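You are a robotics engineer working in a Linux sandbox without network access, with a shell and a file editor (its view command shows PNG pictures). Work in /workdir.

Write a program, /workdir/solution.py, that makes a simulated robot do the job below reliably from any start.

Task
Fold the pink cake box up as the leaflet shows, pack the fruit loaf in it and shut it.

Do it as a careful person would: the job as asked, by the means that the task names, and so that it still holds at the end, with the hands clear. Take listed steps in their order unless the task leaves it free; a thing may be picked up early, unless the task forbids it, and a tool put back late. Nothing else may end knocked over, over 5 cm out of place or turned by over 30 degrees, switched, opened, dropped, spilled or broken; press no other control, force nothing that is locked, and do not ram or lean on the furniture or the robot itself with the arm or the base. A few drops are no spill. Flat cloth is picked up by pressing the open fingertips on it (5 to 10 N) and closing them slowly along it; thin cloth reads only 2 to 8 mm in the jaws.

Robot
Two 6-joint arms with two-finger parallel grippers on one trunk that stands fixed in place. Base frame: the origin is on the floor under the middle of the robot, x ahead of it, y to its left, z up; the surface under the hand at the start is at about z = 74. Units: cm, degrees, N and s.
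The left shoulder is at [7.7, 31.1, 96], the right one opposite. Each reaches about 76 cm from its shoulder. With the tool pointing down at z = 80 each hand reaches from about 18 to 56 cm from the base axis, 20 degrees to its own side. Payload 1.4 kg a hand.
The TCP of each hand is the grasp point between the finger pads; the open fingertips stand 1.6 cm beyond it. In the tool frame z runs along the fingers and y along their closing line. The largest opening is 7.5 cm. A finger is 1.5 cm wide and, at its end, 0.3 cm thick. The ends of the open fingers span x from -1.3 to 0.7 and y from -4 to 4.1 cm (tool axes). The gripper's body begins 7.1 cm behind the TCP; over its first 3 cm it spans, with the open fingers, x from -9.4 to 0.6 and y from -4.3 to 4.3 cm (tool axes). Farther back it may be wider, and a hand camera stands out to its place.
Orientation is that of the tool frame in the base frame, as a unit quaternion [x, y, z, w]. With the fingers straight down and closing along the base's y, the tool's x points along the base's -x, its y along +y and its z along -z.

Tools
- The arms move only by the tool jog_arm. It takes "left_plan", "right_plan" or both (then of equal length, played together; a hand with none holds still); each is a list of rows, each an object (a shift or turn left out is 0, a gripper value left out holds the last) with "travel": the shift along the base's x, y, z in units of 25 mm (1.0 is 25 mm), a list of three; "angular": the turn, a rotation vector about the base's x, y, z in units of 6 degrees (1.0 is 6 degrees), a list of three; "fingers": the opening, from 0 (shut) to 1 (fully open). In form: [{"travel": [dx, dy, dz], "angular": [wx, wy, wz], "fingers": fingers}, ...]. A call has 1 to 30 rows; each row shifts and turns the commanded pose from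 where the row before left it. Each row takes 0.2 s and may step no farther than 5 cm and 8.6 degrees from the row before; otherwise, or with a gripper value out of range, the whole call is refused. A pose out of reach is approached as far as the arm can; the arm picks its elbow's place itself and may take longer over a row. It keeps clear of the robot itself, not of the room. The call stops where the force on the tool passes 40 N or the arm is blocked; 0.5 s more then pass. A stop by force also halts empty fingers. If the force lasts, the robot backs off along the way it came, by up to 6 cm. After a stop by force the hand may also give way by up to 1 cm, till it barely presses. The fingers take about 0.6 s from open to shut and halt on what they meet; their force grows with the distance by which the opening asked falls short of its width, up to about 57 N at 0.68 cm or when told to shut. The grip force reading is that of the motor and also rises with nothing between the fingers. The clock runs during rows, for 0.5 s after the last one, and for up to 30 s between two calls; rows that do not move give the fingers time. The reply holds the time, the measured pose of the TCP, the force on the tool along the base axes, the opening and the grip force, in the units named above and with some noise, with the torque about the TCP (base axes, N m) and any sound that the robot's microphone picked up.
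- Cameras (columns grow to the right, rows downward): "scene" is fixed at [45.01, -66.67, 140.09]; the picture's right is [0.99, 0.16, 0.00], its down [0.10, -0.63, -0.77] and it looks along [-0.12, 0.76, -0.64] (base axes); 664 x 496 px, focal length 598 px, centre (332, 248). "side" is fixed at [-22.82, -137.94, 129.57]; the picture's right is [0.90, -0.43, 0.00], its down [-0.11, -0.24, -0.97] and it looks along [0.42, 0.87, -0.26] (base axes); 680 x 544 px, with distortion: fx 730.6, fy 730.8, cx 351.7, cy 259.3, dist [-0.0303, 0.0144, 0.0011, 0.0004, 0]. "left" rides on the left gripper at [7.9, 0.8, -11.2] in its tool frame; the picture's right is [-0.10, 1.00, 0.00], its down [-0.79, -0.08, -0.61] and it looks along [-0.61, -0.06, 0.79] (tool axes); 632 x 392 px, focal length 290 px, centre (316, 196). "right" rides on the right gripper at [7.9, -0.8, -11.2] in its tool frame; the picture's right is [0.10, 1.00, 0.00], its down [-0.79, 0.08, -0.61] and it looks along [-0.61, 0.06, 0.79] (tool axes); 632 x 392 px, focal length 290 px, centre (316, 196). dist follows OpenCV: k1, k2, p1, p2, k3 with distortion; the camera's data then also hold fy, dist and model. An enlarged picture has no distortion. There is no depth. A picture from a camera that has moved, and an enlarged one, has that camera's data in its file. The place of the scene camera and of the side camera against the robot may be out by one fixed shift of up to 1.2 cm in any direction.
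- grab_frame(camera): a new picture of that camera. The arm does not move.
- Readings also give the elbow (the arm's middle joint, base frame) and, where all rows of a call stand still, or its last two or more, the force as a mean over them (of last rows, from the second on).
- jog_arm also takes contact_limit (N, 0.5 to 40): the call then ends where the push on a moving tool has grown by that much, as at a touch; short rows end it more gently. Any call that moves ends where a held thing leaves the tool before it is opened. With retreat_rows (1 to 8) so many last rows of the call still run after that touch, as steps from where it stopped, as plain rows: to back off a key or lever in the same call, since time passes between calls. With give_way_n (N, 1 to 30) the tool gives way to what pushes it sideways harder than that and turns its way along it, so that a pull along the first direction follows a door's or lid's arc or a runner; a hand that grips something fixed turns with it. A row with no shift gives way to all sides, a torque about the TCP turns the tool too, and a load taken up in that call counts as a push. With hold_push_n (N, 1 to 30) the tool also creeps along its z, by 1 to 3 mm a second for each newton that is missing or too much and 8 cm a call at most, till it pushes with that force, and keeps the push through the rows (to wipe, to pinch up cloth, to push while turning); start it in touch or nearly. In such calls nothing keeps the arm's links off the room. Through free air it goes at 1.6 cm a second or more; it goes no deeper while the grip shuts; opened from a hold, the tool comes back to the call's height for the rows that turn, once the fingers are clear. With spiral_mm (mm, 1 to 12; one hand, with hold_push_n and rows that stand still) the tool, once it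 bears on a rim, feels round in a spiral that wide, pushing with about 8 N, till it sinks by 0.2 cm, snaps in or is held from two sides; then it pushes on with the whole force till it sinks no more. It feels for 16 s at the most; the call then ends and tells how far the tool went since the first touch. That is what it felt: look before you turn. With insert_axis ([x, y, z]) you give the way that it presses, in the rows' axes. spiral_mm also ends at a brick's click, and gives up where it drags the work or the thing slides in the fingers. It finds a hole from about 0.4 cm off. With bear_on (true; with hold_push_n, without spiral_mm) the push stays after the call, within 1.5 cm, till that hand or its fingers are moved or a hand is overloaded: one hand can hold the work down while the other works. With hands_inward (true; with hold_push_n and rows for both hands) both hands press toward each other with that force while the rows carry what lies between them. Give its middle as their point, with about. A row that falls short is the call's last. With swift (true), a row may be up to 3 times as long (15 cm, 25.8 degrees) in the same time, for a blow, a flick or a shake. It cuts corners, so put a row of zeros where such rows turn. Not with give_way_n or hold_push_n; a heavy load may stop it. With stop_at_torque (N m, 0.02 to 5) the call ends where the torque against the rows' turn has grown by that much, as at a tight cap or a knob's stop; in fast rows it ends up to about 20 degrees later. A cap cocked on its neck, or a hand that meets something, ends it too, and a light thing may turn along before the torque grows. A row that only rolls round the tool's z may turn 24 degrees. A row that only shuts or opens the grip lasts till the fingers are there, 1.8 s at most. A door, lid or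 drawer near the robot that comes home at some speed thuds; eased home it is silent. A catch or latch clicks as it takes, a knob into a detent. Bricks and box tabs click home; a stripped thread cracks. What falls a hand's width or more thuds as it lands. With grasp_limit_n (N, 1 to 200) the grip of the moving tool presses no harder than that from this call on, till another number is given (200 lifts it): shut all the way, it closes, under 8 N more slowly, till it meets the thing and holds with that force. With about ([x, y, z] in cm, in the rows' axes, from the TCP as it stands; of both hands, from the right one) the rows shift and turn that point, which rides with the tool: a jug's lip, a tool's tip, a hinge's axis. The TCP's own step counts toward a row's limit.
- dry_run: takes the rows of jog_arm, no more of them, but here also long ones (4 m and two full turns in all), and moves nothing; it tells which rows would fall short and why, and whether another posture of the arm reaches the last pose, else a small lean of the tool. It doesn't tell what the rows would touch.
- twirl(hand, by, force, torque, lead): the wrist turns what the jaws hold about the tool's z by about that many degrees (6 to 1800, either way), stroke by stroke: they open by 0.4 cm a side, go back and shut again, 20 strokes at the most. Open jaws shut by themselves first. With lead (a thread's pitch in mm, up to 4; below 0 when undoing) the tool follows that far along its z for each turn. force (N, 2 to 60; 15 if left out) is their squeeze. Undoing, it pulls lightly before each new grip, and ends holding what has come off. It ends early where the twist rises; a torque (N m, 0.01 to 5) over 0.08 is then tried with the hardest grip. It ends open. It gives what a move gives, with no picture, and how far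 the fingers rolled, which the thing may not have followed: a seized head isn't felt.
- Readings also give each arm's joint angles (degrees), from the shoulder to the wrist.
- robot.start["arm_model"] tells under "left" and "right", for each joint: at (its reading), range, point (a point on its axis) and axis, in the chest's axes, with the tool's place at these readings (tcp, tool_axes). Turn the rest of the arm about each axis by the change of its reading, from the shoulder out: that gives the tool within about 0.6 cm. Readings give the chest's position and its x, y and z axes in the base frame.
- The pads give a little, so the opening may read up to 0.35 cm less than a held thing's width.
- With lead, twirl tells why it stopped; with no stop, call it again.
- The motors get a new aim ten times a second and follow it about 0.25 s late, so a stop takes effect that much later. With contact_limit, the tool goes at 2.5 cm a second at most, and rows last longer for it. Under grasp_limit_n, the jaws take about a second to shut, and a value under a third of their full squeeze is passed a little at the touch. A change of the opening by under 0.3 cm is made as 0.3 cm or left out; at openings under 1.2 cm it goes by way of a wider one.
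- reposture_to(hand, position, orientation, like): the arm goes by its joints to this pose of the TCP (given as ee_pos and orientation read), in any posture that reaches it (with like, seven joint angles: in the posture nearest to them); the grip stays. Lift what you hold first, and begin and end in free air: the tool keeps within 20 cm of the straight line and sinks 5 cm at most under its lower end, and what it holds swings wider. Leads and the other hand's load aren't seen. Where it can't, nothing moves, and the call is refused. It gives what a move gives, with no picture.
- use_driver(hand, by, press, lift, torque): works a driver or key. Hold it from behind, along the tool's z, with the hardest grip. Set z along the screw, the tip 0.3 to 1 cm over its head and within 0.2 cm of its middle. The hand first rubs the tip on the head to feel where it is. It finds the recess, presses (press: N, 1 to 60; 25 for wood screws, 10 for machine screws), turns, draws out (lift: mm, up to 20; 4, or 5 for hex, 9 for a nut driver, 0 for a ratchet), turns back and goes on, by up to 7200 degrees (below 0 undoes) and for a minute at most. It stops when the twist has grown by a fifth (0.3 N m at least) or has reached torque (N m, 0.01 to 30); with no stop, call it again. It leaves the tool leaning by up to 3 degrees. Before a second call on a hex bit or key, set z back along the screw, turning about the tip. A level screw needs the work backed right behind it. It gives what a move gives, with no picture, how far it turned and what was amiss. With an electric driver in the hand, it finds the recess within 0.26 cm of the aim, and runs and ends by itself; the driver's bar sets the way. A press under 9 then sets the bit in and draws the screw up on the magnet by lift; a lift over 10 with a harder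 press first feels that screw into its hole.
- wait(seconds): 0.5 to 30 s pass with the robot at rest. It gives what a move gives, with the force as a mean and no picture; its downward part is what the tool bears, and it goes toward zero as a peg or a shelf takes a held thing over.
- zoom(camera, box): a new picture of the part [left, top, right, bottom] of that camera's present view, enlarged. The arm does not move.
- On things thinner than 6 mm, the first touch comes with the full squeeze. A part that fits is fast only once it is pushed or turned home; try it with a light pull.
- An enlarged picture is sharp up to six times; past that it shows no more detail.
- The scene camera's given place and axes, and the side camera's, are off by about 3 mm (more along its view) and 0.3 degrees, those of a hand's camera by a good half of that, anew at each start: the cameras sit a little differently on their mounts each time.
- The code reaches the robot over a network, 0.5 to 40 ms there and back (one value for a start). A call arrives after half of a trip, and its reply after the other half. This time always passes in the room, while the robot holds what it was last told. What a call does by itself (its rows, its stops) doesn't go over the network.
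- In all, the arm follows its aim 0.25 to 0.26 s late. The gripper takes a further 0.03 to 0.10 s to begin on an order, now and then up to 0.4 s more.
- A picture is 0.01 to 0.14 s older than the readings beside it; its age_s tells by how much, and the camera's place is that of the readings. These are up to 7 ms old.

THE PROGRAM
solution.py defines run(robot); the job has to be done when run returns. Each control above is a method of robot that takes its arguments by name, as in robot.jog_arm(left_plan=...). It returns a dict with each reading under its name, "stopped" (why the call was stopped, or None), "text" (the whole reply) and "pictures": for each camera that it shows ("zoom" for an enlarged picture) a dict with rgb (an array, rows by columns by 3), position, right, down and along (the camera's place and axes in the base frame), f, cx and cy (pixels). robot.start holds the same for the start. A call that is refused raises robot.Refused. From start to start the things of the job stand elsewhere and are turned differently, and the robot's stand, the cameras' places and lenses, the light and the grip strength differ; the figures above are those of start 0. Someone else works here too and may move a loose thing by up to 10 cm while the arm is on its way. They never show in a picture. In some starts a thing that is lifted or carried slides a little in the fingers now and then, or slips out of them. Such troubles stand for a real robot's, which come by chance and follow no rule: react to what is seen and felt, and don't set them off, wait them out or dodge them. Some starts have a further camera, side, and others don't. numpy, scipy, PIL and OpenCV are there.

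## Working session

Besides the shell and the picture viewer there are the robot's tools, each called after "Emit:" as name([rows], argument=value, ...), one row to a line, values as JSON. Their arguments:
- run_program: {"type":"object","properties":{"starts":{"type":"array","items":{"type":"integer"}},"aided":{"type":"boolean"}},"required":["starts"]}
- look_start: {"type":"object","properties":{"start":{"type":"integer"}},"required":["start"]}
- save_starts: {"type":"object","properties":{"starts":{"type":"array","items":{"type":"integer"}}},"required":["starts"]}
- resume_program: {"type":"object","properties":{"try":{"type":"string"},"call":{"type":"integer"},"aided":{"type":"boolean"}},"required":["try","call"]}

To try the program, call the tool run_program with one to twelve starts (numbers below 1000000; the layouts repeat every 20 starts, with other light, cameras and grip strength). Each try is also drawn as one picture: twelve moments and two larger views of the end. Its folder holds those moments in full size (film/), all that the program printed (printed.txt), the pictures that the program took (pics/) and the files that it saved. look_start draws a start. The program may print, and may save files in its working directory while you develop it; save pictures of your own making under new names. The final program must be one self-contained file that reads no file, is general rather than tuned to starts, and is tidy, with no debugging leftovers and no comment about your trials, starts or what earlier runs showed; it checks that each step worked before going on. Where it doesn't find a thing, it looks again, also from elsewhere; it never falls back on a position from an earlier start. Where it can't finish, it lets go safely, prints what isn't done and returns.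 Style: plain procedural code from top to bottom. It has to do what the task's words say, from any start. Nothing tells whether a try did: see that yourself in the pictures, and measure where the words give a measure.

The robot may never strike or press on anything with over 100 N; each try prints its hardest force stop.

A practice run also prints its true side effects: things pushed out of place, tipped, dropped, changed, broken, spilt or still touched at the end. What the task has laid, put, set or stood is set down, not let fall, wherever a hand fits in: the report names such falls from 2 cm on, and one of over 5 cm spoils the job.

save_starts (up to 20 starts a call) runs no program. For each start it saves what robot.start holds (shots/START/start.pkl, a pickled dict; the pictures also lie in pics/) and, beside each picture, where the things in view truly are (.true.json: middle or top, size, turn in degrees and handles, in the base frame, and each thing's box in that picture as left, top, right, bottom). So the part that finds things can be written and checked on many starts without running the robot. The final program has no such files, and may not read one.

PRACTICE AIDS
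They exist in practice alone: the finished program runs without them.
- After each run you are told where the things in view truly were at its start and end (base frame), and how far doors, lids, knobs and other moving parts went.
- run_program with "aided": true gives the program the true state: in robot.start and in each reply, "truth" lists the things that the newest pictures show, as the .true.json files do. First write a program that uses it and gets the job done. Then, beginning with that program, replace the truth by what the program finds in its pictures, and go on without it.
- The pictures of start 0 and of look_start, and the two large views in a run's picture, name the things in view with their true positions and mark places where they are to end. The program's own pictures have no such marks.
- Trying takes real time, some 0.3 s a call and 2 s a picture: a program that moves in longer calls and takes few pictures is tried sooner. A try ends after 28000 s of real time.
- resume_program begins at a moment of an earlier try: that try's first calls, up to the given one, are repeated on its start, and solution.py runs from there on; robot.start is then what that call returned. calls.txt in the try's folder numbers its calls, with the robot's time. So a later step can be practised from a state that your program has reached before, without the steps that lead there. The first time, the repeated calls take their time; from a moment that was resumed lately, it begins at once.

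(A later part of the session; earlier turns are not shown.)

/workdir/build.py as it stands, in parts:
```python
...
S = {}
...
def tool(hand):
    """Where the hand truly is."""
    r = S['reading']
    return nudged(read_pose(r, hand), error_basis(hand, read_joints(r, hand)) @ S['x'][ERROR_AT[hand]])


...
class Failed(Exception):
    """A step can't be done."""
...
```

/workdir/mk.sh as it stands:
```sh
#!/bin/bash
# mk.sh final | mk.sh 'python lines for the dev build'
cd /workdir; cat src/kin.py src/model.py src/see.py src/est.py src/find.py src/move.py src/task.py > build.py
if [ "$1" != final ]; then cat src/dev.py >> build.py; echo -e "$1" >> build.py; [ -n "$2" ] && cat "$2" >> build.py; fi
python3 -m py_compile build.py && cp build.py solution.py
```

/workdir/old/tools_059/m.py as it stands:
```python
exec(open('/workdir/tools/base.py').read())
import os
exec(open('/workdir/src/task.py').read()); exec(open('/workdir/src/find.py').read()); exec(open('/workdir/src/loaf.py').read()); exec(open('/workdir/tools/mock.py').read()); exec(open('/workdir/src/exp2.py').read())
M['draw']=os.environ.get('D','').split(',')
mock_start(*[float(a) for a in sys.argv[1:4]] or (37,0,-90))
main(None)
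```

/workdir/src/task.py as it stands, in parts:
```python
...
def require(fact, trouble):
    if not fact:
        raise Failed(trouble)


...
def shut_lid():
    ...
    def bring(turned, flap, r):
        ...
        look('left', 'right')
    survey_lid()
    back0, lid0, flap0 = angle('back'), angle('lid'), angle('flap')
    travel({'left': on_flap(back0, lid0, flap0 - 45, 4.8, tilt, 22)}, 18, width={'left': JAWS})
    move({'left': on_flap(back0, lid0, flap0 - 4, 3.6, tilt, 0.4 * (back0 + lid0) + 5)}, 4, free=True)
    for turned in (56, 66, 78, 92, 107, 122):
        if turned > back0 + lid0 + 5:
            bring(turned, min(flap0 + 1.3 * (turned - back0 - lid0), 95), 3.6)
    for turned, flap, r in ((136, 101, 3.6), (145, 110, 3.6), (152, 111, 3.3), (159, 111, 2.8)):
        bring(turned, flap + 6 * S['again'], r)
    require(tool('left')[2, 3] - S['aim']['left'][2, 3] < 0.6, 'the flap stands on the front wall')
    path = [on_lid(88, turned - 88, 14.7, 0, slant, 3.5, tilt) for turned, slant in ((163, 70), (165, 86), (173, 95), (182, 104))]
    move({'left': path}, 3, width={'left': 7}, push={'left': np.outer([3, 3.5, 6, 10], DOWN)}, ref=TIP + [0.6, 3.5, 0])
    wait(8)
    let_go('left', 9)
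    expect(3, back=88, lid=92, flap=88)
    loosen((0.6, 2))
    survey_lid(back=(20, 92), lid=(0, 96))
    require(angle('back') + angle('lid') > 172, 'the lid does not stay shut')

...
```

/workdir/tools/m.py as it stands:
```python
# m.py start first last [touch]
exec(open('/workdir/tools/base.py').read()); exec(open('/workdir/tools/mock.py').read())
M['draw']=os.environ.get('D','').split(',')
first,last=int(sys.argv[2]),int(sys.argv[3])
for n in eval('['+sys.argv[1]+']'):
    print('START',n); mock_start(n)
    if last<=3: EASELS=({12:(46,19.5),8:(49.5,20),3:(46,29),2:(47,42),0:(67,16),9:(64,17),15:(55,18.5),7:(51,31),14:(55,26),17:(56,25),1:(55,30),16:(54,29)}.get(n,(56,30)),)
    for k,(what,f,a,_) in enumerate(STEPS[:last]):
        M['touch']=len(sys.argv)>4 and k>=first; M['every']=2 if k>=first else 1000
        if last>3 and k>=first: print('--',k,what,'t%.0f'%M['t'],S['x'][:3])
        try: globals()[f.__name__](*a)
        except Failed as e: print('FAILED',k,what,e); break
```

View /workdir/runs/094_start16/film.png

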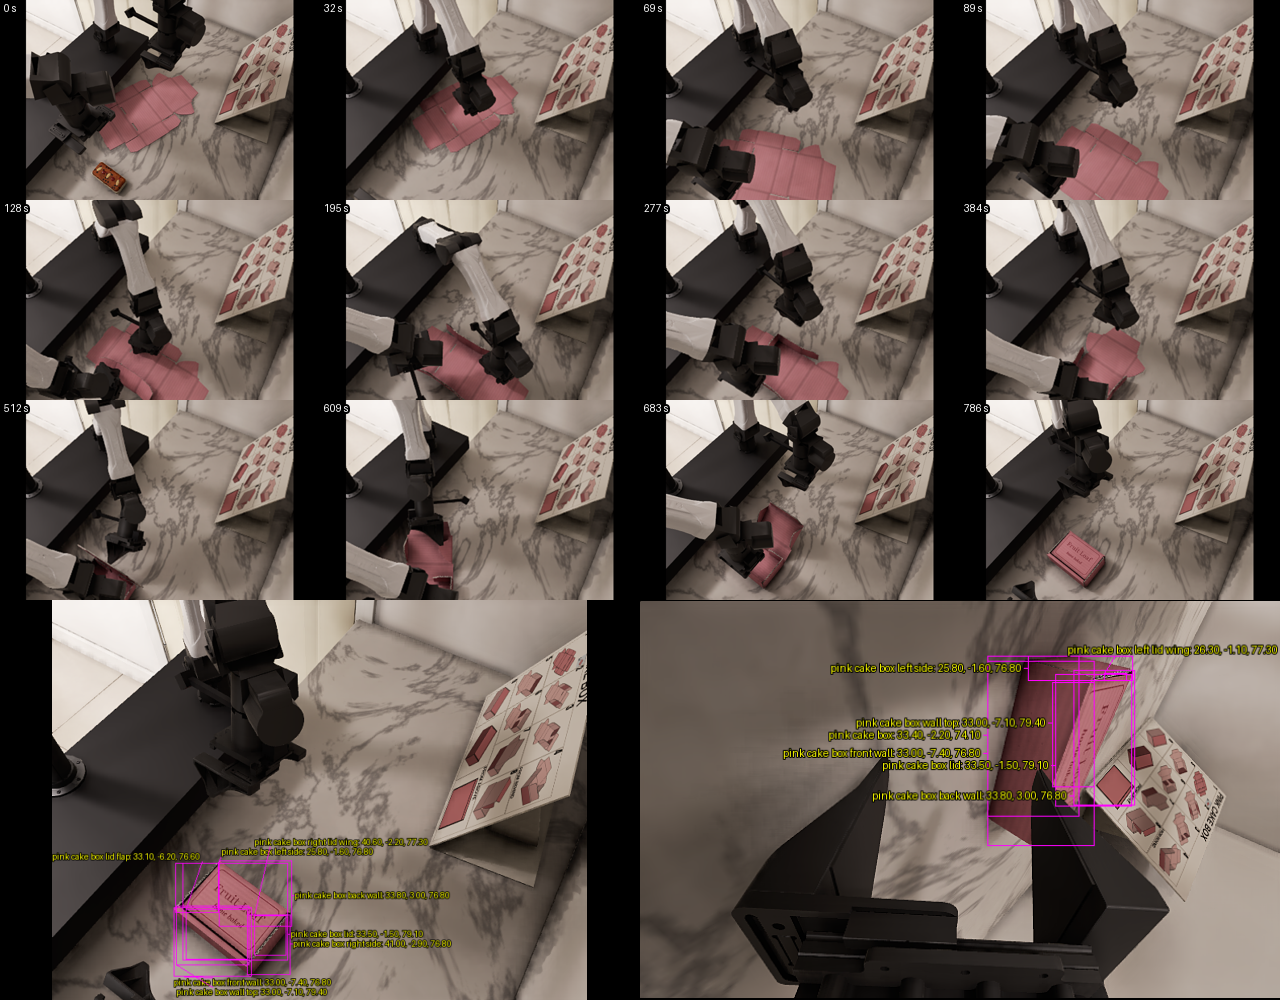

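```bash
cd /workdir && cp src/task.py old/task_094.py && python3 - <<'E'
p='src/task.py'; s=open(p).read()
old="""    for turned, flap, r in ((136, 101, 3.6), (145, 110, 3.6), (152, 111, 3.3), (159, 111, 2.8)):
        bring(turned, flap + 6 * S['again'], r)
    require(tool('left')[2, 3] - S['aim']['left'][2, 3] < 0.6, 'the flap stands on the front wall')
"""
new="""    for more in (0, 8, 16):
        for turned, flap, r in ((136, 102, 3.6), (145, 111, 3.6), (152, 112, 3.3), (159, 112, 2.8)):
            bring(turned, flap + more, r)
        if tool('left')[2, 3] - S['aim']['left'][2, 3] < 0.6:
            break
    else:
        raise Failed('the flap stands on the front wall')
"""
assert old in s
open(p,'w').write(s.replace(old,new))
E
./mk.sh "pass" && python3 tools/m.py 17 15 16 | tail -5
```

```text
 slide_held:970        t271 easel 2.2 box;  
 fold_flap:1319        t451 limit 7.5 lj4;  
-- 15 shut the lid t476 [33.  -2.3 -3. ]
 shut_lid:1367         t490 limit 3.8 lj4;  
 survey_lid:1243       t495 limit 7.2 lj4;  
```

Emit:
run_program(starts=[21,22,23,25,27,28,29,30,32,33,34,35], aided=true)

```text
start 21: the program ran to its end; ended at 800 s after 476 calls; force stops 0; side effects: none; picture: runs/095_start21/film.png
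truly, at the start (base frame, cm): pink cake box middle [25.1, 16.9, 74.1], turned -28.0 degrees; fruit loaf middle [30.1, -7.5, 75.5], turned -37.0 degrees; pink cake box inside top [25.1, 17.0, 74.3], turned -28.0 degrees; pink cake box right front ear middle [30.5, 5.2, 74.1], turned to -0.0 degrees (shut 90.0, open 0.0); pink cake box inner wall middle [18.6, 4.7, 74.1], turned to 0.0 degrees (shut 90.0, open 0.0); pink cake box wall top middle [20.0, 7.3, 74.1], turned to -0.0 degrees (shut 90.0, open 0.0); pink cake box front wall middle [21.4, 10.0, 74.1], turned to -0.0 degrees (shut 90.0, open 0.0); pink cake box back wall middle [28.8, 23.8, 74.1], turned to -0.0 degrees (shut 90.0, open 0.0); pink cake box lid middle [32.2, 30.2, 74.1], turned to -0.0 degrees (shut 90.0, open 0.0); pink cake box left lid wing middle [24.4, 34.7, 74.1], turned to 0.0 degrees (shut 90.0, open 0.0); pink cake box right side middle [34.2, 12.0, 74.1], turned to -0.0 degrees (shut 90.0, open 0.0); pink cake box left back ear middle [19.6, 28.6, 74.1], turned to 0.0 degrees (shut 90.0, open 0.0); pink cake box lid flap middle [35.4, 36.2, 74.1], turned to -0.0 degrees (shut 90.0, open 0.0); pink cake box right lid wing middle [40.2, 26.2, 74.1], turned to 0.0 degrees (shut 90.0, open 0.0); pink cake box right back ear middle [37.8, 18.9, 74.1], turned to 0.0 degrees (shut 90.0, open 0.0); pink cake box left side middle [16.0, 21.8, 74.1], turned to -0.0 degrees (shut 90.0, open 0.0)
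truly, at the end (base frame, cm): pink cake box middle [32.7, -2.3, 74.1], turned -3.0 degrees; fruit loaf middle [32.5, -2.4, 75.8], turned -4.0 degrees; pink cake box inside top [32.7, -2.2, 74.3], turned -3.0 degrees; pink cake box wall top middle [32.4, -7.2, 79.5], turned to 88.0 degrees (shut 90.0, open 0.0); pink cake box front wall middle [32.4, -7.5, 76.8], turned to 89.5 degrees (shut 90.0, open 0.0); pink cake box inner wall middle [32.5, -6.8, 76.9], turned to 91.3 degrees (shut 90.0, open 0.0); pink cake box lid flap middle [32.5, -6.3, 77.1], turned to 86.4 degrees (shut 90.0, open 0.0); pink cake box left side middle [25.1, -1.9, 76.8], turned to 89.7 degrees (shut 90.0, open 0.0); pink cake box lid middle [32.7, -1.6, 79.4], turned to 93.3 degrees (shut 90.0, open 0.0); pink cake box left lid wing middle [25.6, -1.4, 77.6], turned to 90.9 degrees (shut 90.0, open 0.0); pink cake box left back ear middle [28.3, 2.8, 76.8], turned to 89.5 degrees (shut 90.0, open 0.0); pink cake box right side middle [40.4, -2.8, 76.8], turned to 89.7 degrees (shut 90.0, open 0.0); pink cake box right lid wing middle [39.9, -2.2, 77.6], turned to 91.8 degrees (shut 90.0, open 0.0); pink cake box back wall middle [33.0, 2.9, 76.8], turned to 87.7 degrees (shut 90.0, open 0.0); pink cake box right back ear middle [37.7, 2.3, 76.8], turned to 89.5 degrees (shut 90.0, open 0.0)
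truly, parts that move: pink cake box right front ear turns from 90 (shut) to 0 (open) degrees: -0 at the start, -24.4 to 148.1 on the way, 89.6 at the end; pink cake box inner wall turns from 90 (shut) to 0 (open) degrees: 0 at the start, 0 to 109.3 on the way, 91.3 at the end; pink cake box wall top turns from 90 (shut) to 0 (open) degrees: -0 at the start, -0 to 97.5 on the way, 88 at the end; pink cake box front wall turns from 90 (shut) to 0 (open) degrees: -0 at the start, -0.3 to 90.6 on the way, 89.5 at the end; pink cake box back wall turns from 90 (shut) to 0 (open) degrees: -0 at the start, -0.3 to 90.5 on the way, 87.7 at the end; pink cake box lid turns from 90 (shut) to 0 (open) degrees: -0 at the start, -1 to 93.6 on the way, 93.3 at the end; pink cake box left lid wing turns from 90 (shut) to 0 (open) degrees: 0 at the start, 0 to 155.6 on the way, 90.9 at the end; pink cake box right side turns from 90 (shut) to 0 (open) degrees: -0 at the start, -0 to 145 on the way, 89.7 at the end

start 22: the program ran to its end; ended at 781 s after 462 calls; force stops 0; side effects: none; picture: runs/095_start22/film.png
truly, at the start (base frame, cm): pink cake box middle [42.2, 16.2, 74.1], turned -52.0 degrees; fruit loaf middle [34.4, -3.3, 75.5], turned -133.0 degrees; pink cake box inside top [42.4, 16.3, 74.3], turned -52.0 degrees; pink cake box left side middle [35.9, 24.3, 74.1], turned to -0.0 degrees (shut 90.0, open 0.0); pink cake box left front ear middle [29.8, 19.5, 74.1], turned to -0.0 degrees (shut 90.0, open 0.0); pink cake box left back ear middle [42.0, 29.1, 74.1], turned to 0.0 degrees (shut 90.0, open 0.0); pink cake box inner wall middle [31.4, 7.7, 74.1], turned to -0.0 degrees (shut 90.0, open 0.0); pink cake box wall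 top middle [33.7, 9.5, 74.1], turned to -0.0 degrees (shut 90.0, open 0.0); pink cake box front wall middle [36.1, 11.4, 74.1], turned to -0.0 degrees (shut 90.0, open 0.0); pink cake box right front ear middle [42.5, 3.3, 74.1], turned to -0.0 degrees (shut 90.0, open 0.0); pink cake box back wall middle [48.4, 21.0, 74.1], turned to -0.0 degrees (shut 90.0, open 0.0); pink cake box left lid wing middle [48.8, 32.7, 74.1], turned to 0.0 degrees (shut 90.0, open 0.0); pink cake box right side middle [48.6, 8.1, 74.1], turned to -0.0 degrees (shut 90.0, open 0.0); pink cake box lid middle [54.1, 25.5, 74.1], turned to -0.0 degrees (shut 90.0, open 0.0); pink cake box right back ear middle [54.7, 12.9, 74.1], turned to 0.0 degrees (shut 90.0, open 0.0); pink cake box lid flap middle [59.5, 29.7, 74.1], turned to -0.0 degrees (shut 90.0, open 0.0)
truly, at the end (base frame, cm): pink cake box middle [31.8, -1.9, 74.1], turned -3.0 degrees; fruit loaf middle [32.0, -1.8, 75.8], turned 177.0 degrees; pink cake box wall top middle [31.6, -6.8, 79.5], turned to 90.5 degrees (shut 90.0, open 0.0); pink cake box front wall middle [31.5, -7.1, 76.8], turned to 89.5 degrees (shut 90.0, open 0.0); pink cake box inner wall middle [31.6, -6.4, 76.8], turned to 88.8 degrees (shut 90.0, open 0.0); pink cake box lid flap middle [31.6, -6.0, 76.9], turned to 85.2 degrees (shut 90.0, open 0.0); pink cake box left side middle [24.2, -1.5, 76.8], turned to 89.9 degrees (shut 90.0, open 0.0); pink cake box left lid wing middle [24.7, -1.0, 77.5], turned to 91.7 degrees (shut 90.0, open 0.0); pink cake box lid middle [31.9, -1.2, 79.3], turned to 94.6 degrees (shut 90.0, open 0.0); pink cake box right side middle [39.5, -2.4, 76.8], turned to 89.9 degrees (shut 90.0, open 0.0); pink cake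 box left back ear middle [27.4, 3.1, 76.8], turned to 89.9 degrees (shut 90.0, open 0.0); pink cake box back wall middle [32.1, 3.3, 76.8], turned to 87.8 degrees (shut 90.0, open 0.0); pink cake box right back ear middle [36.8, 2.6, 76.8], turned to 89.7 degrees (shut 90.0, open 0.0)
truly, parts that move: pink cake box left side turns from 90 (shut) to 0 (open) degrees: -0 at the start, -0 to 144.6 on the way, 89.9 at the end; pink cake box left front ear turns from 90 (shut) to 0 (open) degrees: -0 at the start, -23.4 to 149.4 on the way, 89.6 at the end; pink cake box left back ear turns from 90 (shut) to 0 (open) degrees: 0 at the start, -23.3 to 160 on the way, 89.9 at the end; pink cake box inner wall turns from 90 (shut) to 0 (open) degrees: -0 at the start, -0 to 108.9 on the way, 88.8 at the end; pink cake box wall top turns from 90 (shut) to 0 (open) degrees: -0 at the start, -0 to 97.6 on the way, 90.5 at the end; pink cake box front wall turns from 90 (shut) to 0 (open) degrees: -0 at the start, -0.8 to 90.9 on the way, 89.5 at the end; pink cake box right front ear turns from 90 (shut) to 0 (open) degrees: -0 at the start, -23.9 to 148.8 on the way, 89.6 at the end; pink cake box back wall turns from 90 (shut) to 0 (open) degrees: -0 at the start, -0.5 to 90.5 on the way, 87.8 at the end

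start 23: the program ran to its end; ended at 860 s after 514 calls; force stops 0; side effects: none; picture: runs/095_start23/film.png
truly, at the start (base frame, cm): pink cake box middle [32.2, 19.6, 74.1], turned -97.0 degrees; fruit loaf middle [32.7, -8.4, 75.5], turned 124.0 degrees; pink cake box inside top [32.3, 19.6, 74.3], turned -97.0 degrees; pink cake box right side middle [31.0, 9.3, 74.1], turned to -0.0 degrees (shut 90.0, open 0.0); pink cake box right front ear middle [23.3, 10.2, 74.1], turned to -0.0 degrees (shut 90.0, open 0.0); pink cake box right back ear middle [38.7, 8.5, 74.1], turned to 0.0 degrees (shut 90.0, open 0.0); pink cake box left side middle [33.3, 29.8, 74.1], turned to -0.0 degrees (shut 90.0, open 0.0); pink cake box left front ear middle [25.6, 30.7, 74.1], turned to -0.0 degrees (shut 90.0, open 0.0); pink cake box front wall middle [24.4, 20.5, 74.1], turned to -0.0 degrees (shut 90.0, open 0.0); pink cake box wall top middle [21.4, 20.8, 74.1], turned to -0.0 degrees (shut 90.0, open 0.0); pink cake box left back ear middle [41.0, 28.9, 74.1], turned to 0.0 degrees (shut 90.0, open 0.0); pink cake box right lid wing middle [46.4, 8.9, 74.1], turned to 0.0 degrees (shut 90.0, open 0.0); pink cake box inner wall middle [18.5, 21.2, 74.1], turned to -0.0 degrees (shut 90.0, open 0.0); pink cake box back wall middle [39.9, 18.7, 74.1], turned to -0.0 degrees (shut 90.0, open 0.0); pink cake box left lid wing middle [48.4, 26.8, 74.1], turned to 0.0 degrees (shut 90.0, open 0.0); pink cake box lid middle [47.2, 17.9, 74.1], turned to -0.0 degrees (shut 90.0, open 0.0)
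truly, at the end (base frame, cm): pink cake box middle [32.9, -1.7, 74.1], turned -3.0 degrees; pink cake box front wall middle [32.6, -6.9, 76.8], turned to 89.5 degrees (shut 90.0, open 0.0); pink cake box wall top middle [32.6, -6.6, 79.5], turned to 89.1 degrees (shut 90.0, open 0.0); pink cake box inner wall middle [32.6, -6.2, 76.8], turned to 90.1 degrees (shut 90.0, open 0.0); pink cake box lid flap middle [32.7, -5.7, 77.1], turned to 86.2 degrees (shut 90.0, open 0.0); pink cake box left side middle [25.2, -1.3, 76.8], turned to 89.9 degrees (shut 90.0, open 0.0); pink cake box lid middle [32.9, -1.0, 79.3], turned to 93.5 degrees (shut 90.0, open 0.0); pink cake box left lid wing middle [25.7, -0.8, 77.5], turned to 90.4 degrees (shut 90.0, open 0.0); pink cake box left back ear middle [28.4, 3.4, 76.8], turned to 89.5 degrees (shut 90.0, open 0.0); pink cake box right side middle [40.5, -2.1, 76.8], turned to 90.3 degrees (shut 90.0, open 0.0); pink cake box right lid wing middle [40.1, -1.6, 77.5], turned to 91.7 degrees (shut 90.0, open 0.0); pink cake box back wall middle [33.2, 3.6, 76.8], turned to 87.7 degrees (shut 90.0, open 0.0); pink cake box right back ear middle [37.8, 2.9, 76.8], turned to 89.5 degrees (shut 90.0, open 0.0)
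truly, parts that move: pink cake box right side turns from 90 (shut) to 0 (open) degrees: -0 at the start, -0 to 145.7 on the way, 90.3 at the end; pink cake box right front ear turns from 90 (shut) to 0 (open) degrees: -0 at the start, -26.3 to 145.7 on the way, 89.6 at the end; pink cake box right back ear turns from 90 (shut) to 0 (open) degrees: 0 at the start, -26.3 to 148.3 on the way, 89.5 at the end; pink cake box left side turns from 90 (shut) to 0 (open) degrees: -0 at the start, -0 to 145.5 on the way, 89.9 at the end; pink cake box left front ear turns from 90 (shut) to 0 (open) degrees: -0 at the start, -25.6 to 148 on the way, 89.6 at the end; pink cake box front wall turns from 90 (shut) to 0 (open) degrees: -0 at the start, -0.7 to 90.9 on the way, 89.5 at the end; pink cake box wall top turns from 90 (shut) to 0 (open) degrees: -0 at the start, -0 to 97.8 on the way, 89.1 at the end; pink cake box left back ear turns from 90 (shut) to 0 (open) degrees: 0 at the start, -25.6 to 157.4 on the way, 89.5 at the end

start 25: the program ran to its end; ended at 721 s after 423 calls; force stops 0; side effects: none; picture: runs/095_start25/film.png
truly, at the start (base frame, cm): pink cake box middle [46.1, 16.9, 74.1], turned -83.0 degrees; fruit loaf middle [52.4, -9.3, 75.5], turned -76.0 degrees; pink cake box inside top [46.2, 16.9, 74.3], turned -83.0 degrees; pink cake box wall top middle [35.3, 15.6, 74.1], turned to -0.0 degrees (shut 90.0, open 0.0); pink cake box inner wall middle [32.4, 15.3, 74.1], turned to 0.0 degrees (shut 90.0, open 0.0); pink cake box front wall middle [38.3, 16.0, 74.1], turned to -0.0 degrees (shut 90.0, open 0.0); pink cake box left front ear middle [37.2, 26.2, 74.1], turned to -0.0 degrees (shut 90.0, open 0.0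); pink cake box left side middle [44.9, 27.1, 74.1], turned to -0.0 degrees (shut 90.0, open 0.0); pink cake box right front ear middle [39.6, 5.8, 74.1], turned to -0.0 degrees (shut 90.0, open 0.0); pink cake box right side middle [47.3, 6.7, 74.1], turned to -0.0 degrees (shut 90.0, open 0.0); pink cake box back wall middle [53.9, 17.8, 74.1], turned to -0.0 degrees (shut 90.0, open 0.0); pink cake box left back ear middle [52.6, 28.0, 74.1], turned to 0.0 degrees (shut 90.0, open 0.0); pink cake box right back ear middle [55.0, 7.6, 74.1], turned to 0.0 degrees (shut 90.0, open 0.0); pink cake box lid middle [61.1, 18.7, 74.1], turned to -0.0 degrees (shut 90.0, open 0.0); pink cake box left lid wing middle [60.3, 27.6, 74.1], turned to 0.0 degrees (shut 90.0, open 0.0); pink cake box right lid wing middle [62.4, 9.8, 74.1], turned to 0.0 degrees (shut 90.0, open 0.0)
truly, at the end (base frame, cm): pink cake box middle [33.1, -1.5, 74.1], turned -2.0 degrees; fruit loaf middle [32.3, -1.5, 75.8], turned 178.0 degrees; pink cake box inside top [33.1, -1.4, 74.3], turned -2.0 degrees; pink cake box front wall middle [32.9, -6.7, 76.8], turned to 89.5 degrees (shut 90.0, open 0.0); pink cake box wall top middle [32.9, -6.4, 79.4], turned to 91.1 degrees (shut 90.0, open 0.0); pink cake box inner wall middle [32.9, -6.0, 76.8], turned to 88.1 degrees (shut 90.0, open 0.0); pink cake box lid flap middle [32.9, -5.6, 77.1], turned to 86.3 degrees (shut 90.0, open 0.0); pink cake box left side middle [25.4, -1.2, 76.8], turned to 90.0 degrees (shut 90.0, open 0.0); pink cake box left lid wing middle [25.9, -0.7, 77.6], turned to 90.7 degrees (shut 90.0, open 0.0); pink cake box lid middle [33.1, -0.8, 79.4], turned to 93.4 degrees (shut 90.0, open 0.0); pink cake box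 right side middle [40.7, -1.9, 76.8], turned to 89.9 degrees (shut 90.0, open 0.0); pink cake box right lid wing middle [40.2, -1.3, 77.6], turned to 92.1 degrees (shut 90.0, open 0.0); pink cake box left back ear middle [28.6, 3.5, 76.8], turned to 89.9 degrees (shut 90.0, open 0.0); pink cake box back wall middle [33.3, 3.7, 76.8], turned to 87.7 degrees (shut 90.0, open 0.0); pink cake box right back ear middle [38.0, 3.1, 76.8], turned to 89.5 degrees (shut 90.0, open 0.0)
truly, parts that move: pink cake box wall top turns from 90 (shut) to 0 (open) degrees: -0 at the start, -0 to 97.6 on the way, 91.1 at the end; pink cake box inner wall turns from 90 (shut) to 0 (open) degrees: 0 at the start, 0 to 107.8 on the way, 88.1 at the end; pink cake box front wall turns from 90 (shut) to 0 (open) degrees: -0 at the start, -0.2 to 90.6 on the way, 89.5 at the end; pink cake box left front ear turns from 90 (shut) to 0 (open) degrees: -0 at the start, -25.7 to 148.7 on the way, 89.6 at the end; pink cake box left side turns from 90 (shut) to 0 (open) degrees: -0 at the start, -0 to 145.5 on the way, 90 at the end; pink cake box right front ear turns from 90 (shut) to 0 (open) degrees: -0 at the start, -25.2 to 149.2 on the way, 89.6 at the end; pink cake box right side turns from 90 (shut) to 0 (open) degrees: -0 at the start, -0 to 145.3 on the way, 89.9 at the end; pink cake box back wall turns from 90 (shut) to 0 (open) degrees: -0 at the start, -0.9 to 90.5 on the way, 87.7 at the end

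start 27: the program ran to its end; ended at 685 s after 400 calls; force stops 0; side effects: none; picture: runs/095_start27/film.png
truly, at the start (base frame, cm): pink cake box middle [41.9, 6.2, 74.1], turned -88.0 degrees; fruit loaf middle [43.1, -11.9, 75.5], turned 178.0 degrees; pink cake box inside top [42.0, 6.2, 74.3], turned -88.0 degrees; pink cake box left front ear middle [33.7, 16.1, 74.1], turned to -0.0 degrees (shut 90.0, open 0.0); pink cake box wall top middle [31.1, 5.7, 74.1], turned to -0.0 degrees (shut 90.0, open 0.0); pink cake box inner wall middle [28.1, 5.6, 74.1], turned to 0.0 degrees (shut 90.0, open 0.0); pink cake box front wall middle [34.0, 5.8, 74.1], turned to -0.0 degrees (shut 90.0, open 0.0); pink cake box left side middle [41.4, 16.5, 74.1], turned to -0.0 degrees (shut 90.0, open 0.0); pink cake box right front ear middle [34.6, -4.5, 74.1], turned to -0.0 degrees (shut 90.0, open 0.0); pink cake box left back ear middle [49.2, 16.8, 74.1], turned to 0.0 degrees (shut 90.0, open 0.0); pink cake box back wall middle [49.7, 6.5, 74.1], turned to -0.0 degrees (shut 90.0, open 0.0); pink cake box right side middle [42.3, -4.1, 74.1], turned to -0.0 degrees (shut 90.0, open 0.0); pink cake box right back ear middle [50.1, -3.8, 74.1], turned to 0.0 degrees (shut 90.0, open 0.0); pink cake box left lid wing middle [56.8, 15.8, 74.1], turned to 0.0 degrees (shut 90.0, open 0.0); pink cake box lid middle [57.0, 6.8, 74.1], turned to -0.0 degrees (shut 90.0, open 0.0); pink cake box right lid wing middle [57.6, -2.2, 74.1], turned to 0.0 degrees (shut 90.0, open 0.0)
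truly, at the end (base frame, cm): pink cake box middle [33.0, -1.8, 74.1], turned -4.0 degrees; fruit loaf middle [32.7, -2.0, 75.8], turned 176.0 degrees; pink cake box wall top middle [32.7, -6.7, 79.5], turned to 89.7 degrees (shut 90.0, open 0.0); pink cake box front wall middle [32.7, -7.0, 76.8], turned to 89.5 degrees (shut 90.0, open 0.0); pink cake box inner wall middle [32.7, -6.3, 76.8], turned to 89.5 degrees (shut 90.0, open 0.0); pink cake box lid flap middle [32.8, -5.8, 77.0], turned to 85.9 degrees (shut 90.0, open 0.0); pink cake box left side middle [25.4, -1.3, 76.8], turned to 89.9 degrees (shut 90.0, open 0.0); pink cake box left lid wing middle [25.9, -0.8, 77.5], turned to 90.8 degrees (shut 90.0, open 0.0); pink cake box lid middle [33.1, -1.1, 79.3], turned to 93.8 degrees (shut 90.0, open 0.0); pink cake box right side middle [40.7, -2.4, 76.8], turned to 89.9 degrees (shut 90.0, open 0.0); pink cake box left back ear middle [28.7, 3.3, 76.8], turned to 90.1 degrees (shut 90.0, open 0.0); pink cake box right lid wing middle [40.2, -1.8, 77.5], turned to 92.0 degrees (shut 90.0, open 0.0); pink cake box back wall middle [33.4, 3.4, 76.8], turned to 87.7 degrees (shut 90.0, open 0.0); pink cake box right back ear middle [38.1, 2.7, 76.8], turned to 89.7 degrees (shut 90.0, open 0.0)
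truly, parts that move: pink cake box left front ear turns from 90 (shut) to 0 (open) degrees: -0 at the start, -21.8 to 149.3 on the way, 89.6 at the end; pink cake box wall top turns from 90 (shut) to 0 (open) degrees: -0 at the start, -0 to 97.8 on the way, 89.7 at the end; pink cake box inner wall turns from 90 (shut) to 0 (open) degrees: 0 at the start, 0 to 108.6 on the way, 89.5 at the end; pink cake box front wall turns from 90 (shut) to 0 (open) degrees: -0 at the start, -0.2 to 91.2 on the way, 89.5 at the end; pink cake box left side turns from 90 (shut) to 0 (open) degrees: -0 at the start, -0 to 144.1 on the way, 89.9 at the end; pink cake box right front ear turns from 90 (shut) to 0 (open) degrees: -0 at the start, -20.4 to 149.6 on the way, 89.6 at the end; pink cake box left back ear turns from 90 (shut) to 0 (open) degrees: 0 at the start, -21.8 to 162.3 on the way, 90.1 at the end; pink cake box back wall turns from 90 (shut) to 0 (open) degrees: -0 at the start, -0.3 to 90.5 on the way, 87.7 at the end

start 28: the program ran to its end; ended at 739 s after 433 calls; force stops 0; side effects: none; picture: runs/095_start28/film.png
truly, at the start (base frame, cm): pink cake box middle [31.9, 8.3, 74.1], turned -175.0 degrees; fruit loaf middle [30.1, -27.4, 75.5], turned 171.0 degrees; pink cake box inside top [31.9, 8.1, 74.3], turned -175.0 degrees; pink cake box lid flap middle [33.9, -13.6, 74.1], turned to -0.0 degrees (shut 90.0, open 0.0); pink cake box lid middle [33.3, -6.8, 74.1], turned to -0.0 degrees (shut 90.0, open 0.0); pink cake box left lid wing middle [42.3, -6.2, 74.1], turned to 0.0 degrees (shut 90.0, open 0.0); pink cake box right lid wing middle [24.4, -7.9, 74.1], turned to 0.0 degrees (shut 90.0, open 0.0); pink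 cake box right side middle [21.6, 7.3, 74.1], turned to -0.0 degrees (shut 90.0, open 0.0); pink cake box right front ear middle [20.9, 15.0, 74.1], turned to -0.0 degrees (shut 90.0, open 0.0); pink cake box back wall middle [32.6, 0.5, 74.1], turned to -0.0 degrees (shut 90.0, open 0.0); pink cake box right back ear middle [22.4, -0.4, 74.1], turned to 0.0 degrees (shut 90.0, open 0.0); pink cake box front wall middle [31.2, 16.1, 74.1], turned to -0.0 degrees (shut 90.0, open 0.0); pink cake box wall top middle [30.9, 19.0, 74.1], turned to -0.0 degrees (shut 90.0, open 0.0); pink cake box left back ear middle [42.9, 1.5, 74.1], turned to 0.0 degrees (shut 90.0, open 0.0); pink cake box inner wall middle [30.6, 22.0, 74.1], turned to 0.0 degrees (shut 90.0, open 0.0); pink cake box left side middle [42.2, 9.2, 74.1], turned to -0.0 degrees (shut 90.0, open 0.0)
truly, at the end (base frame, cm): pink cake box middle [32.4, -2.0, 74.1], turned -3.0 degrees; fruit loaf middle [31.9, -1.8, 75.8], turned 177.0 degrees; pink cake box inside top [32.4, -1.8, 74.3], turned -3.0 degrees; pink cake box front wall middle [32.1, -7.2, 76.8], turned to 89.5 degrees (shut 90.0, open 0.0); pink cake box wall top middle [32.1, -6.8, 79.5], turned to 88.5 degrees (shut 90.0, open 0.0); pink cake box inner wall middle [32.1, -6.5, 76.8], turned to 90.8 degrees (shut 90.0, open 0.0); pink cake box lid flap middle [32.1, -6.0, 77.1], turned to 86.3 degrees (shut 90.0, open 0.0); pink cake box left side middle [24.7, -1.5, 76.8], turned to 89.7 degrees (shut 90.0, open 0.0); pink cake box left lid wing middle [25.2, -1.1, 77.6], turned to 90.4 degrees (shut 90.0, open 0.0); pink cake box lid middle [32.4, -1.3, 79.4], turned to 93.5 degrees (shut 90.0, open 0.0); pink cake box right side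 middle [40.0, -2.4, 76.8], turned to 89.7 degrees (shut 90.0, open 0.0); pink cake box right lid wing middle [39.5, -1.9, 77.6], turned to 91.9 degrees (shut 90.0, open 0.0); pink cake box left back ear middle [27.9, 3.1, 76.8], turned to 89.8 degrees (shut 90.0, open 0.0); pink cake box back wall middle [32.7, 3.3, 76.8], turned to 87.7 degrees (shut 90.0, open 0.0); pink cake box right back ear middle [37.4, 2.5, 76.8], turned to 89.8 degrees (shut 90.0, open 0.0)
truly, parts that move: pink cake box lid flap turns from 90 (shut) to 0 (open) degrees: -0 at the start, -17.4 to 112 on the way, 86.3 at the end; pink cake box lid turns from 90 (shut) to 0 (open) degrees: -0 at the start, -0.1 to 93.6 on the way, 93.5 at the end; pink cake box left lid wing turns from 90 (shut) to 0 (open) degrees: 0 at the start, 0 to 154.9 on the way, 90.4 at the end; pink cake box right lid wing turns from 90 (shut) to 0 (open) degrees: 0 at the start, 0 to 157.1 on the way, 91.9 at the end; pink cake box right side turns from 90 (shut) to 0 (open) degrees: -0 at the start, -0 to 146.8 on the way, 89.7 at the end; pink cake box right front ear turns from 90 (shut) to 0 (open) degrees: -0 at the start, -27.9 to 147.9 on the way, 89.6 at the end; pink cake box back wall turns from 90 (shut) to 0 (open) degrees: -0 at the start, -0.7 to 90.6 on the way, 87.7 at the end; pink cake box right back ear turns from 90 (shut) to 0 (open) degrees: 0 at the start, -27.9 to 166.4 on the way, 89.8 at the end

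start 29: the program ran to its end; ended at 812 s after 491 calls; force stops 0; side effects: none; picture: runs/095_start29/film.png
truly, at the start (base frame, cm): pink cake box middle [38.6, 9.2, 74.1], turned 171.0 degrees; fruit loaf middle [41.7, -29.3, 75.5], turned -64.0 degrees; pink cake box inside top [38.5, 9.1, 74.3], turned 171.0 degrees; pink cake box right side middle [28.4, 10.8, 74.1], turned to -0.0 degrees (shut 90.0, open 0.0); pink cake box right front ear middle [29.5, 18.5, 74.1], turned to -0.0 degrees (shut 90.0, open 0.0); pink cake box front wall middle [39.7, 17.0, 74.1], turned to -0.0 degrees (shut 90.0, open 0.0); pink cake box right back ear middle [27.2, 3.1, 74.1], turned to 0.0 degrees (shut 90.0, open 0.0); pink cake box wall top middle [40.2, 19.9, 74.1], turned to -0.0 degrees (shut 90.0, open 0.0); pink cake box back wall middle [37.4, 1.5, 74.1], turned to -0.0 degrees (shut 90.0, open 0.0); pink cake box inner wall middle [40.6, 22.8, 74.1], turned to 0.0 degrees (shut 90.0, open 0.0); pink cake box lid flap middle [35.2, -12.5, 74.1], turned to -0.0 degrees (shut 90.0, open 0.0); pink cake box right lid wing middle [27.3, -4.6, 74.1], turned to 0.0 degrees (shut 90.0, open 0.0); pink cake box left side middle [48.8, 7.7, 74.1], turned to -0.0 degrees (shut 90.0, open 0.0); pink cake box lid middle [36.3, -5.7, 74.1], turned to -0.0 degrees (shut 90.0, open 0.0); pink cake box left front ear middle [49.9, 15.3, 74.1], turned to -0.0 degrees (shut 90.0, open 0.0); pink cake box left back ear middle [47.6, 0.0, 74.1], turned to 0.0 degrees (shut 90.0, open 0.0)
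truly, at the end (base frame, cm): pink cake box middle [33.2, -1.6, 74.1], turned -3.0 degrees; fruit loaf middle [33.0, -1.5, 75.8], turned -3.0 degrees; pink cake box front wall middle [32.9, -6.8, 76.8], turned to 89.5 degrees (shut 90.0, open 0.0); pink cake box wall top middle [32.9, -6.5, 79.5], turned to 85.7 degrees (shut 90.0, open 0.0); pink cake box inner wall middle [32.9, -6.1, 76.9], turned to 93.5 degrees (shut 90.0, open 0.0); pink cake box lid flap middle [33.0, -5.6, 77.0], turned to 86.1 degrees (shut 90.0, open 0.0); pink cake box left side middle [25.5, -1.2, 76.8], turned to 89.9 degrees (shut 90.0, open 0.0); pink cake box lid middle [33.2, -0.9, 79.3], turned to 93.6 degrees (shut 90.0, open 0.0); pink cake box left lid wing middle [26.0, -0.7, 77.5], turned to 90.4 degrees (shut 90.0, open 0.0); pink cake box right side middle [40.8, -2.1, 76.8], turned to 89.9 degrees (shut 90.0, open 0.0); pink cake box right lid wing middle [40.3, -1.5, 77.5], turned to 91.9 degrees (shut 90.0, open 0.0); pink cake box left back ear middle [28.8, 3.5, 76.8], turned to 89.5 degrees (shut 90.0, open 0.0); pink cake box back wall middle [33.5, 3.6, 76.8], turned to 87.7 degrees (shut 90.0, open 0.0); pink cake box right back ear middle [38.2, 2.9, 76.8], turned to 89.5 degrees (shut 90.0, open 0.0)
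truly, parts that move: pink cake box right side turns from 90 (shut) to 0 (open) degrees: -0 at the start, -0 to 145.3 on the way, 89.9 at the end; pink cake box right front ear turns from 90 (shut) to 0 (open) degrees: -0 at the start, -25.1 to 147.3 on the way, 89.6 at the end; pink cake box front wall turns from 90 (shut) to 0 (open) degrees: -0 at the start, -0.5 to 90.8 on the way, 89.5 at the end; pink cake box right back ear turns from 90 (shut) to 0 (open) degrees: 0 at the start, -25.1 to 151.6 on the way, 89.5 at the end; pink cake box wall top turns from 90 (shut) to 0 (open) degrees: -0 at the start, -0.1 to 97.6 on the way, 85.7 at the end; pink cake box back wall turns from 90 (shut) to 0 (open) degrees: -0 at the start, -0.5 to 90.5 on the way, 87.7 at the end; pink cake box inner wall turns from 90 (shut) to 0 (open) degrees: 0 at the start, 0 to 109.9 on the way, 93.5 at the end; pink cake box lid flap turns from 90 (shut) to 0 (open) degrees: -0 at the start, -18.8 to 112.1 on the way, 86.1 at the end

start 30: the program ran to its end; ended at 747 s after 449 calls; force stops 0; side effects: none; picture: runs/095_start30/film.png
truly, at the start (base frame, cm): pink cake box middle [42.2, 12.0, 74.1], turned -116.0 degrees; fruit loaf middle [39.1, -9.3, 75.5], turned -171.0 degrees; pink cake box inside top [42.4, 12.0, 74.3], turned -116.0 degrees; pink cake box front wall middle [35.2, 15.4, 74.1], turned to -0.0 degrees (shut 90.0, open 0.0); pink cake box wall top middle [32.5, 16.7, 74.1], turned to -0.0 degrees (shut 90.0, open 0.0); pink cake box inner wall middle [29.8, 18.0, 74.1], turned to 0.0 degrees (shut 90.0, open 0.0); pink cake box left front ear middle [39.7, 24.7, 74.1], turned to -0.0 degrees (shut 90.0, open 0.0);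 pink cake box left side middle [46.7, 21.3, 74.1], turned to -0.0 degrees (shut 90.0, open 0.0); pink cake box right side middle [37.7, 2.8, 74.1], turned to -0.0 degrees (shut 90.0, open 0.0); pink cake box right front ear middle [30.7, 6.1, 74.1], turned to -0.0 degrees (shut 90.0, open 0.0); pink cake box right back ear middle [44.7, -0.6, 74.1], turned to 0.0 degrees (shut 90.0, open 0.0); pink cake box back wall middle [49.3, 8.6, 74.1], turned to -0.0 degrees (shut 90.0, open 0.0); pink cake box left back ear middle [53.7, 17.9, 74.1], turned to 0.0 degrees (shut 90.0, open 0.0); pink cake box right lid wing middle [52.1, -2.7, 74.1], turned to 0.0 degrees (shut 90.0, open 0.0); pink cake box lid middle [55.8, 5.5, 74.1], turned to -0.0 degrees (shut 90.0, open 0.0); pink cake box left lid wing middle [60.0, 13.5, 74.1], turned to 0.0 degrees (shut 90.0, open 0.0)
truly, at the end (base frame, cm): pink cake box middle [33.0, -2.7, 74.1], turned -3.0 degrees; fruit loaf middle [32.5, -2.6, 75.8], turned 177.0 degrees; pink cake box inside top [33.0, -2.5, 74.3], turned -3.0 degrees; pink cake box wall top middle [32.7, -7.5, 79.5], turned to 89.0 degrees (shut 90.0, open 0.0); pink cake box front wall middle [32.7, -7.9, 76.8], turned to 89.5 degrees (shut 90.0, open 0.0); pink cake box inner wall middle [32.7, -7.1, 76.8], turned to 90.3 degrees (shut 90.0, open 0.0); pink cake box lid flap middle [32.8, -6.7, 77.1], turned to 86.5 degrees (shut 90.0, open 0.0); pink cake box left side middle [25.3, -2.3, 76.8], turned to 89.8 degrees (shut 90.0, open 0.0); pink cake box lid middle [33.0, -2.0, 79.4], turned to 93.3 degrees (shut 90.0, open 0.0); pink cake box left lid wing middle [25.8, -1.8, 77.6], turned to 90.8 degrees (shut 90.0, open 0.0); pink cake box right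 side middle [40.6, -3.0, 76.8], turned to 89.8 degrees (shut 90.0, open 0.0); pink cake box right lid wing middle [40.1, -2.5, 77.6], turned to 91.8 degrees (shut 90.0, open 0.0); pink cake box left back ear middle [28.5, 2.4, 76.8], turned to 89.9 degrees (shut 90.0, open 0.0); pink cake box back wall middle [33.2, 2.6, 76.8], turned to 87.7 degrees (shut 90.0, open 0.0); pink cake box right back ear middle [37.9, 1.9, 76.8], turned to 89.6 degrees (shut 90.0, open 0.0)
truly, parts that move: pink cake box front wall turns from 90 (shut) to 0 (open) degrees: -0 at the start, -0.6 to 90.6 on the way, 89.5 at the end; pink cake box wall top turns from 90 (shut) to 0 (open) degrees: -0 at the start, -0 to 97.6 on the way, 89 at the end; pink cake box inner wall turns from 90 (shut) to 0 (open) degrees: 0 at the start, 0 to 108.7 on the way, 90.3 at the end; pink cake box left front ear turns from 90 (shut) to 0 (open) degrees: -0 at the start, -24.5 to 147.8 on the way, 89.6 at the end; pink cake box left side turns from 90 (shut) to 0 (open) degrees: -0 at the start, -0 to 145.1 on the way, 89.8 at the end; pink cake box right side turns from 90 (shut) to 0 (open) degrees: -0 at the start, -0 to 146.2 on the way, 89.8 at the end; pink cake box right front ear turns from 90 (shut) to 0 (open) degrees: -0 at the start, -27.6 to 149.4 on the way, 89.6 at the end; pink cake box right back ear turns from 90 (shut) to 0 (open) degrees: 0 at the start, -27.6 to 152.8 on the way, 89.6 at the end

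start 32: the program ran to its end; ended at 716 s after 406 calls; force stops 0; side effects: none; picture: runs/095_start32/film.png
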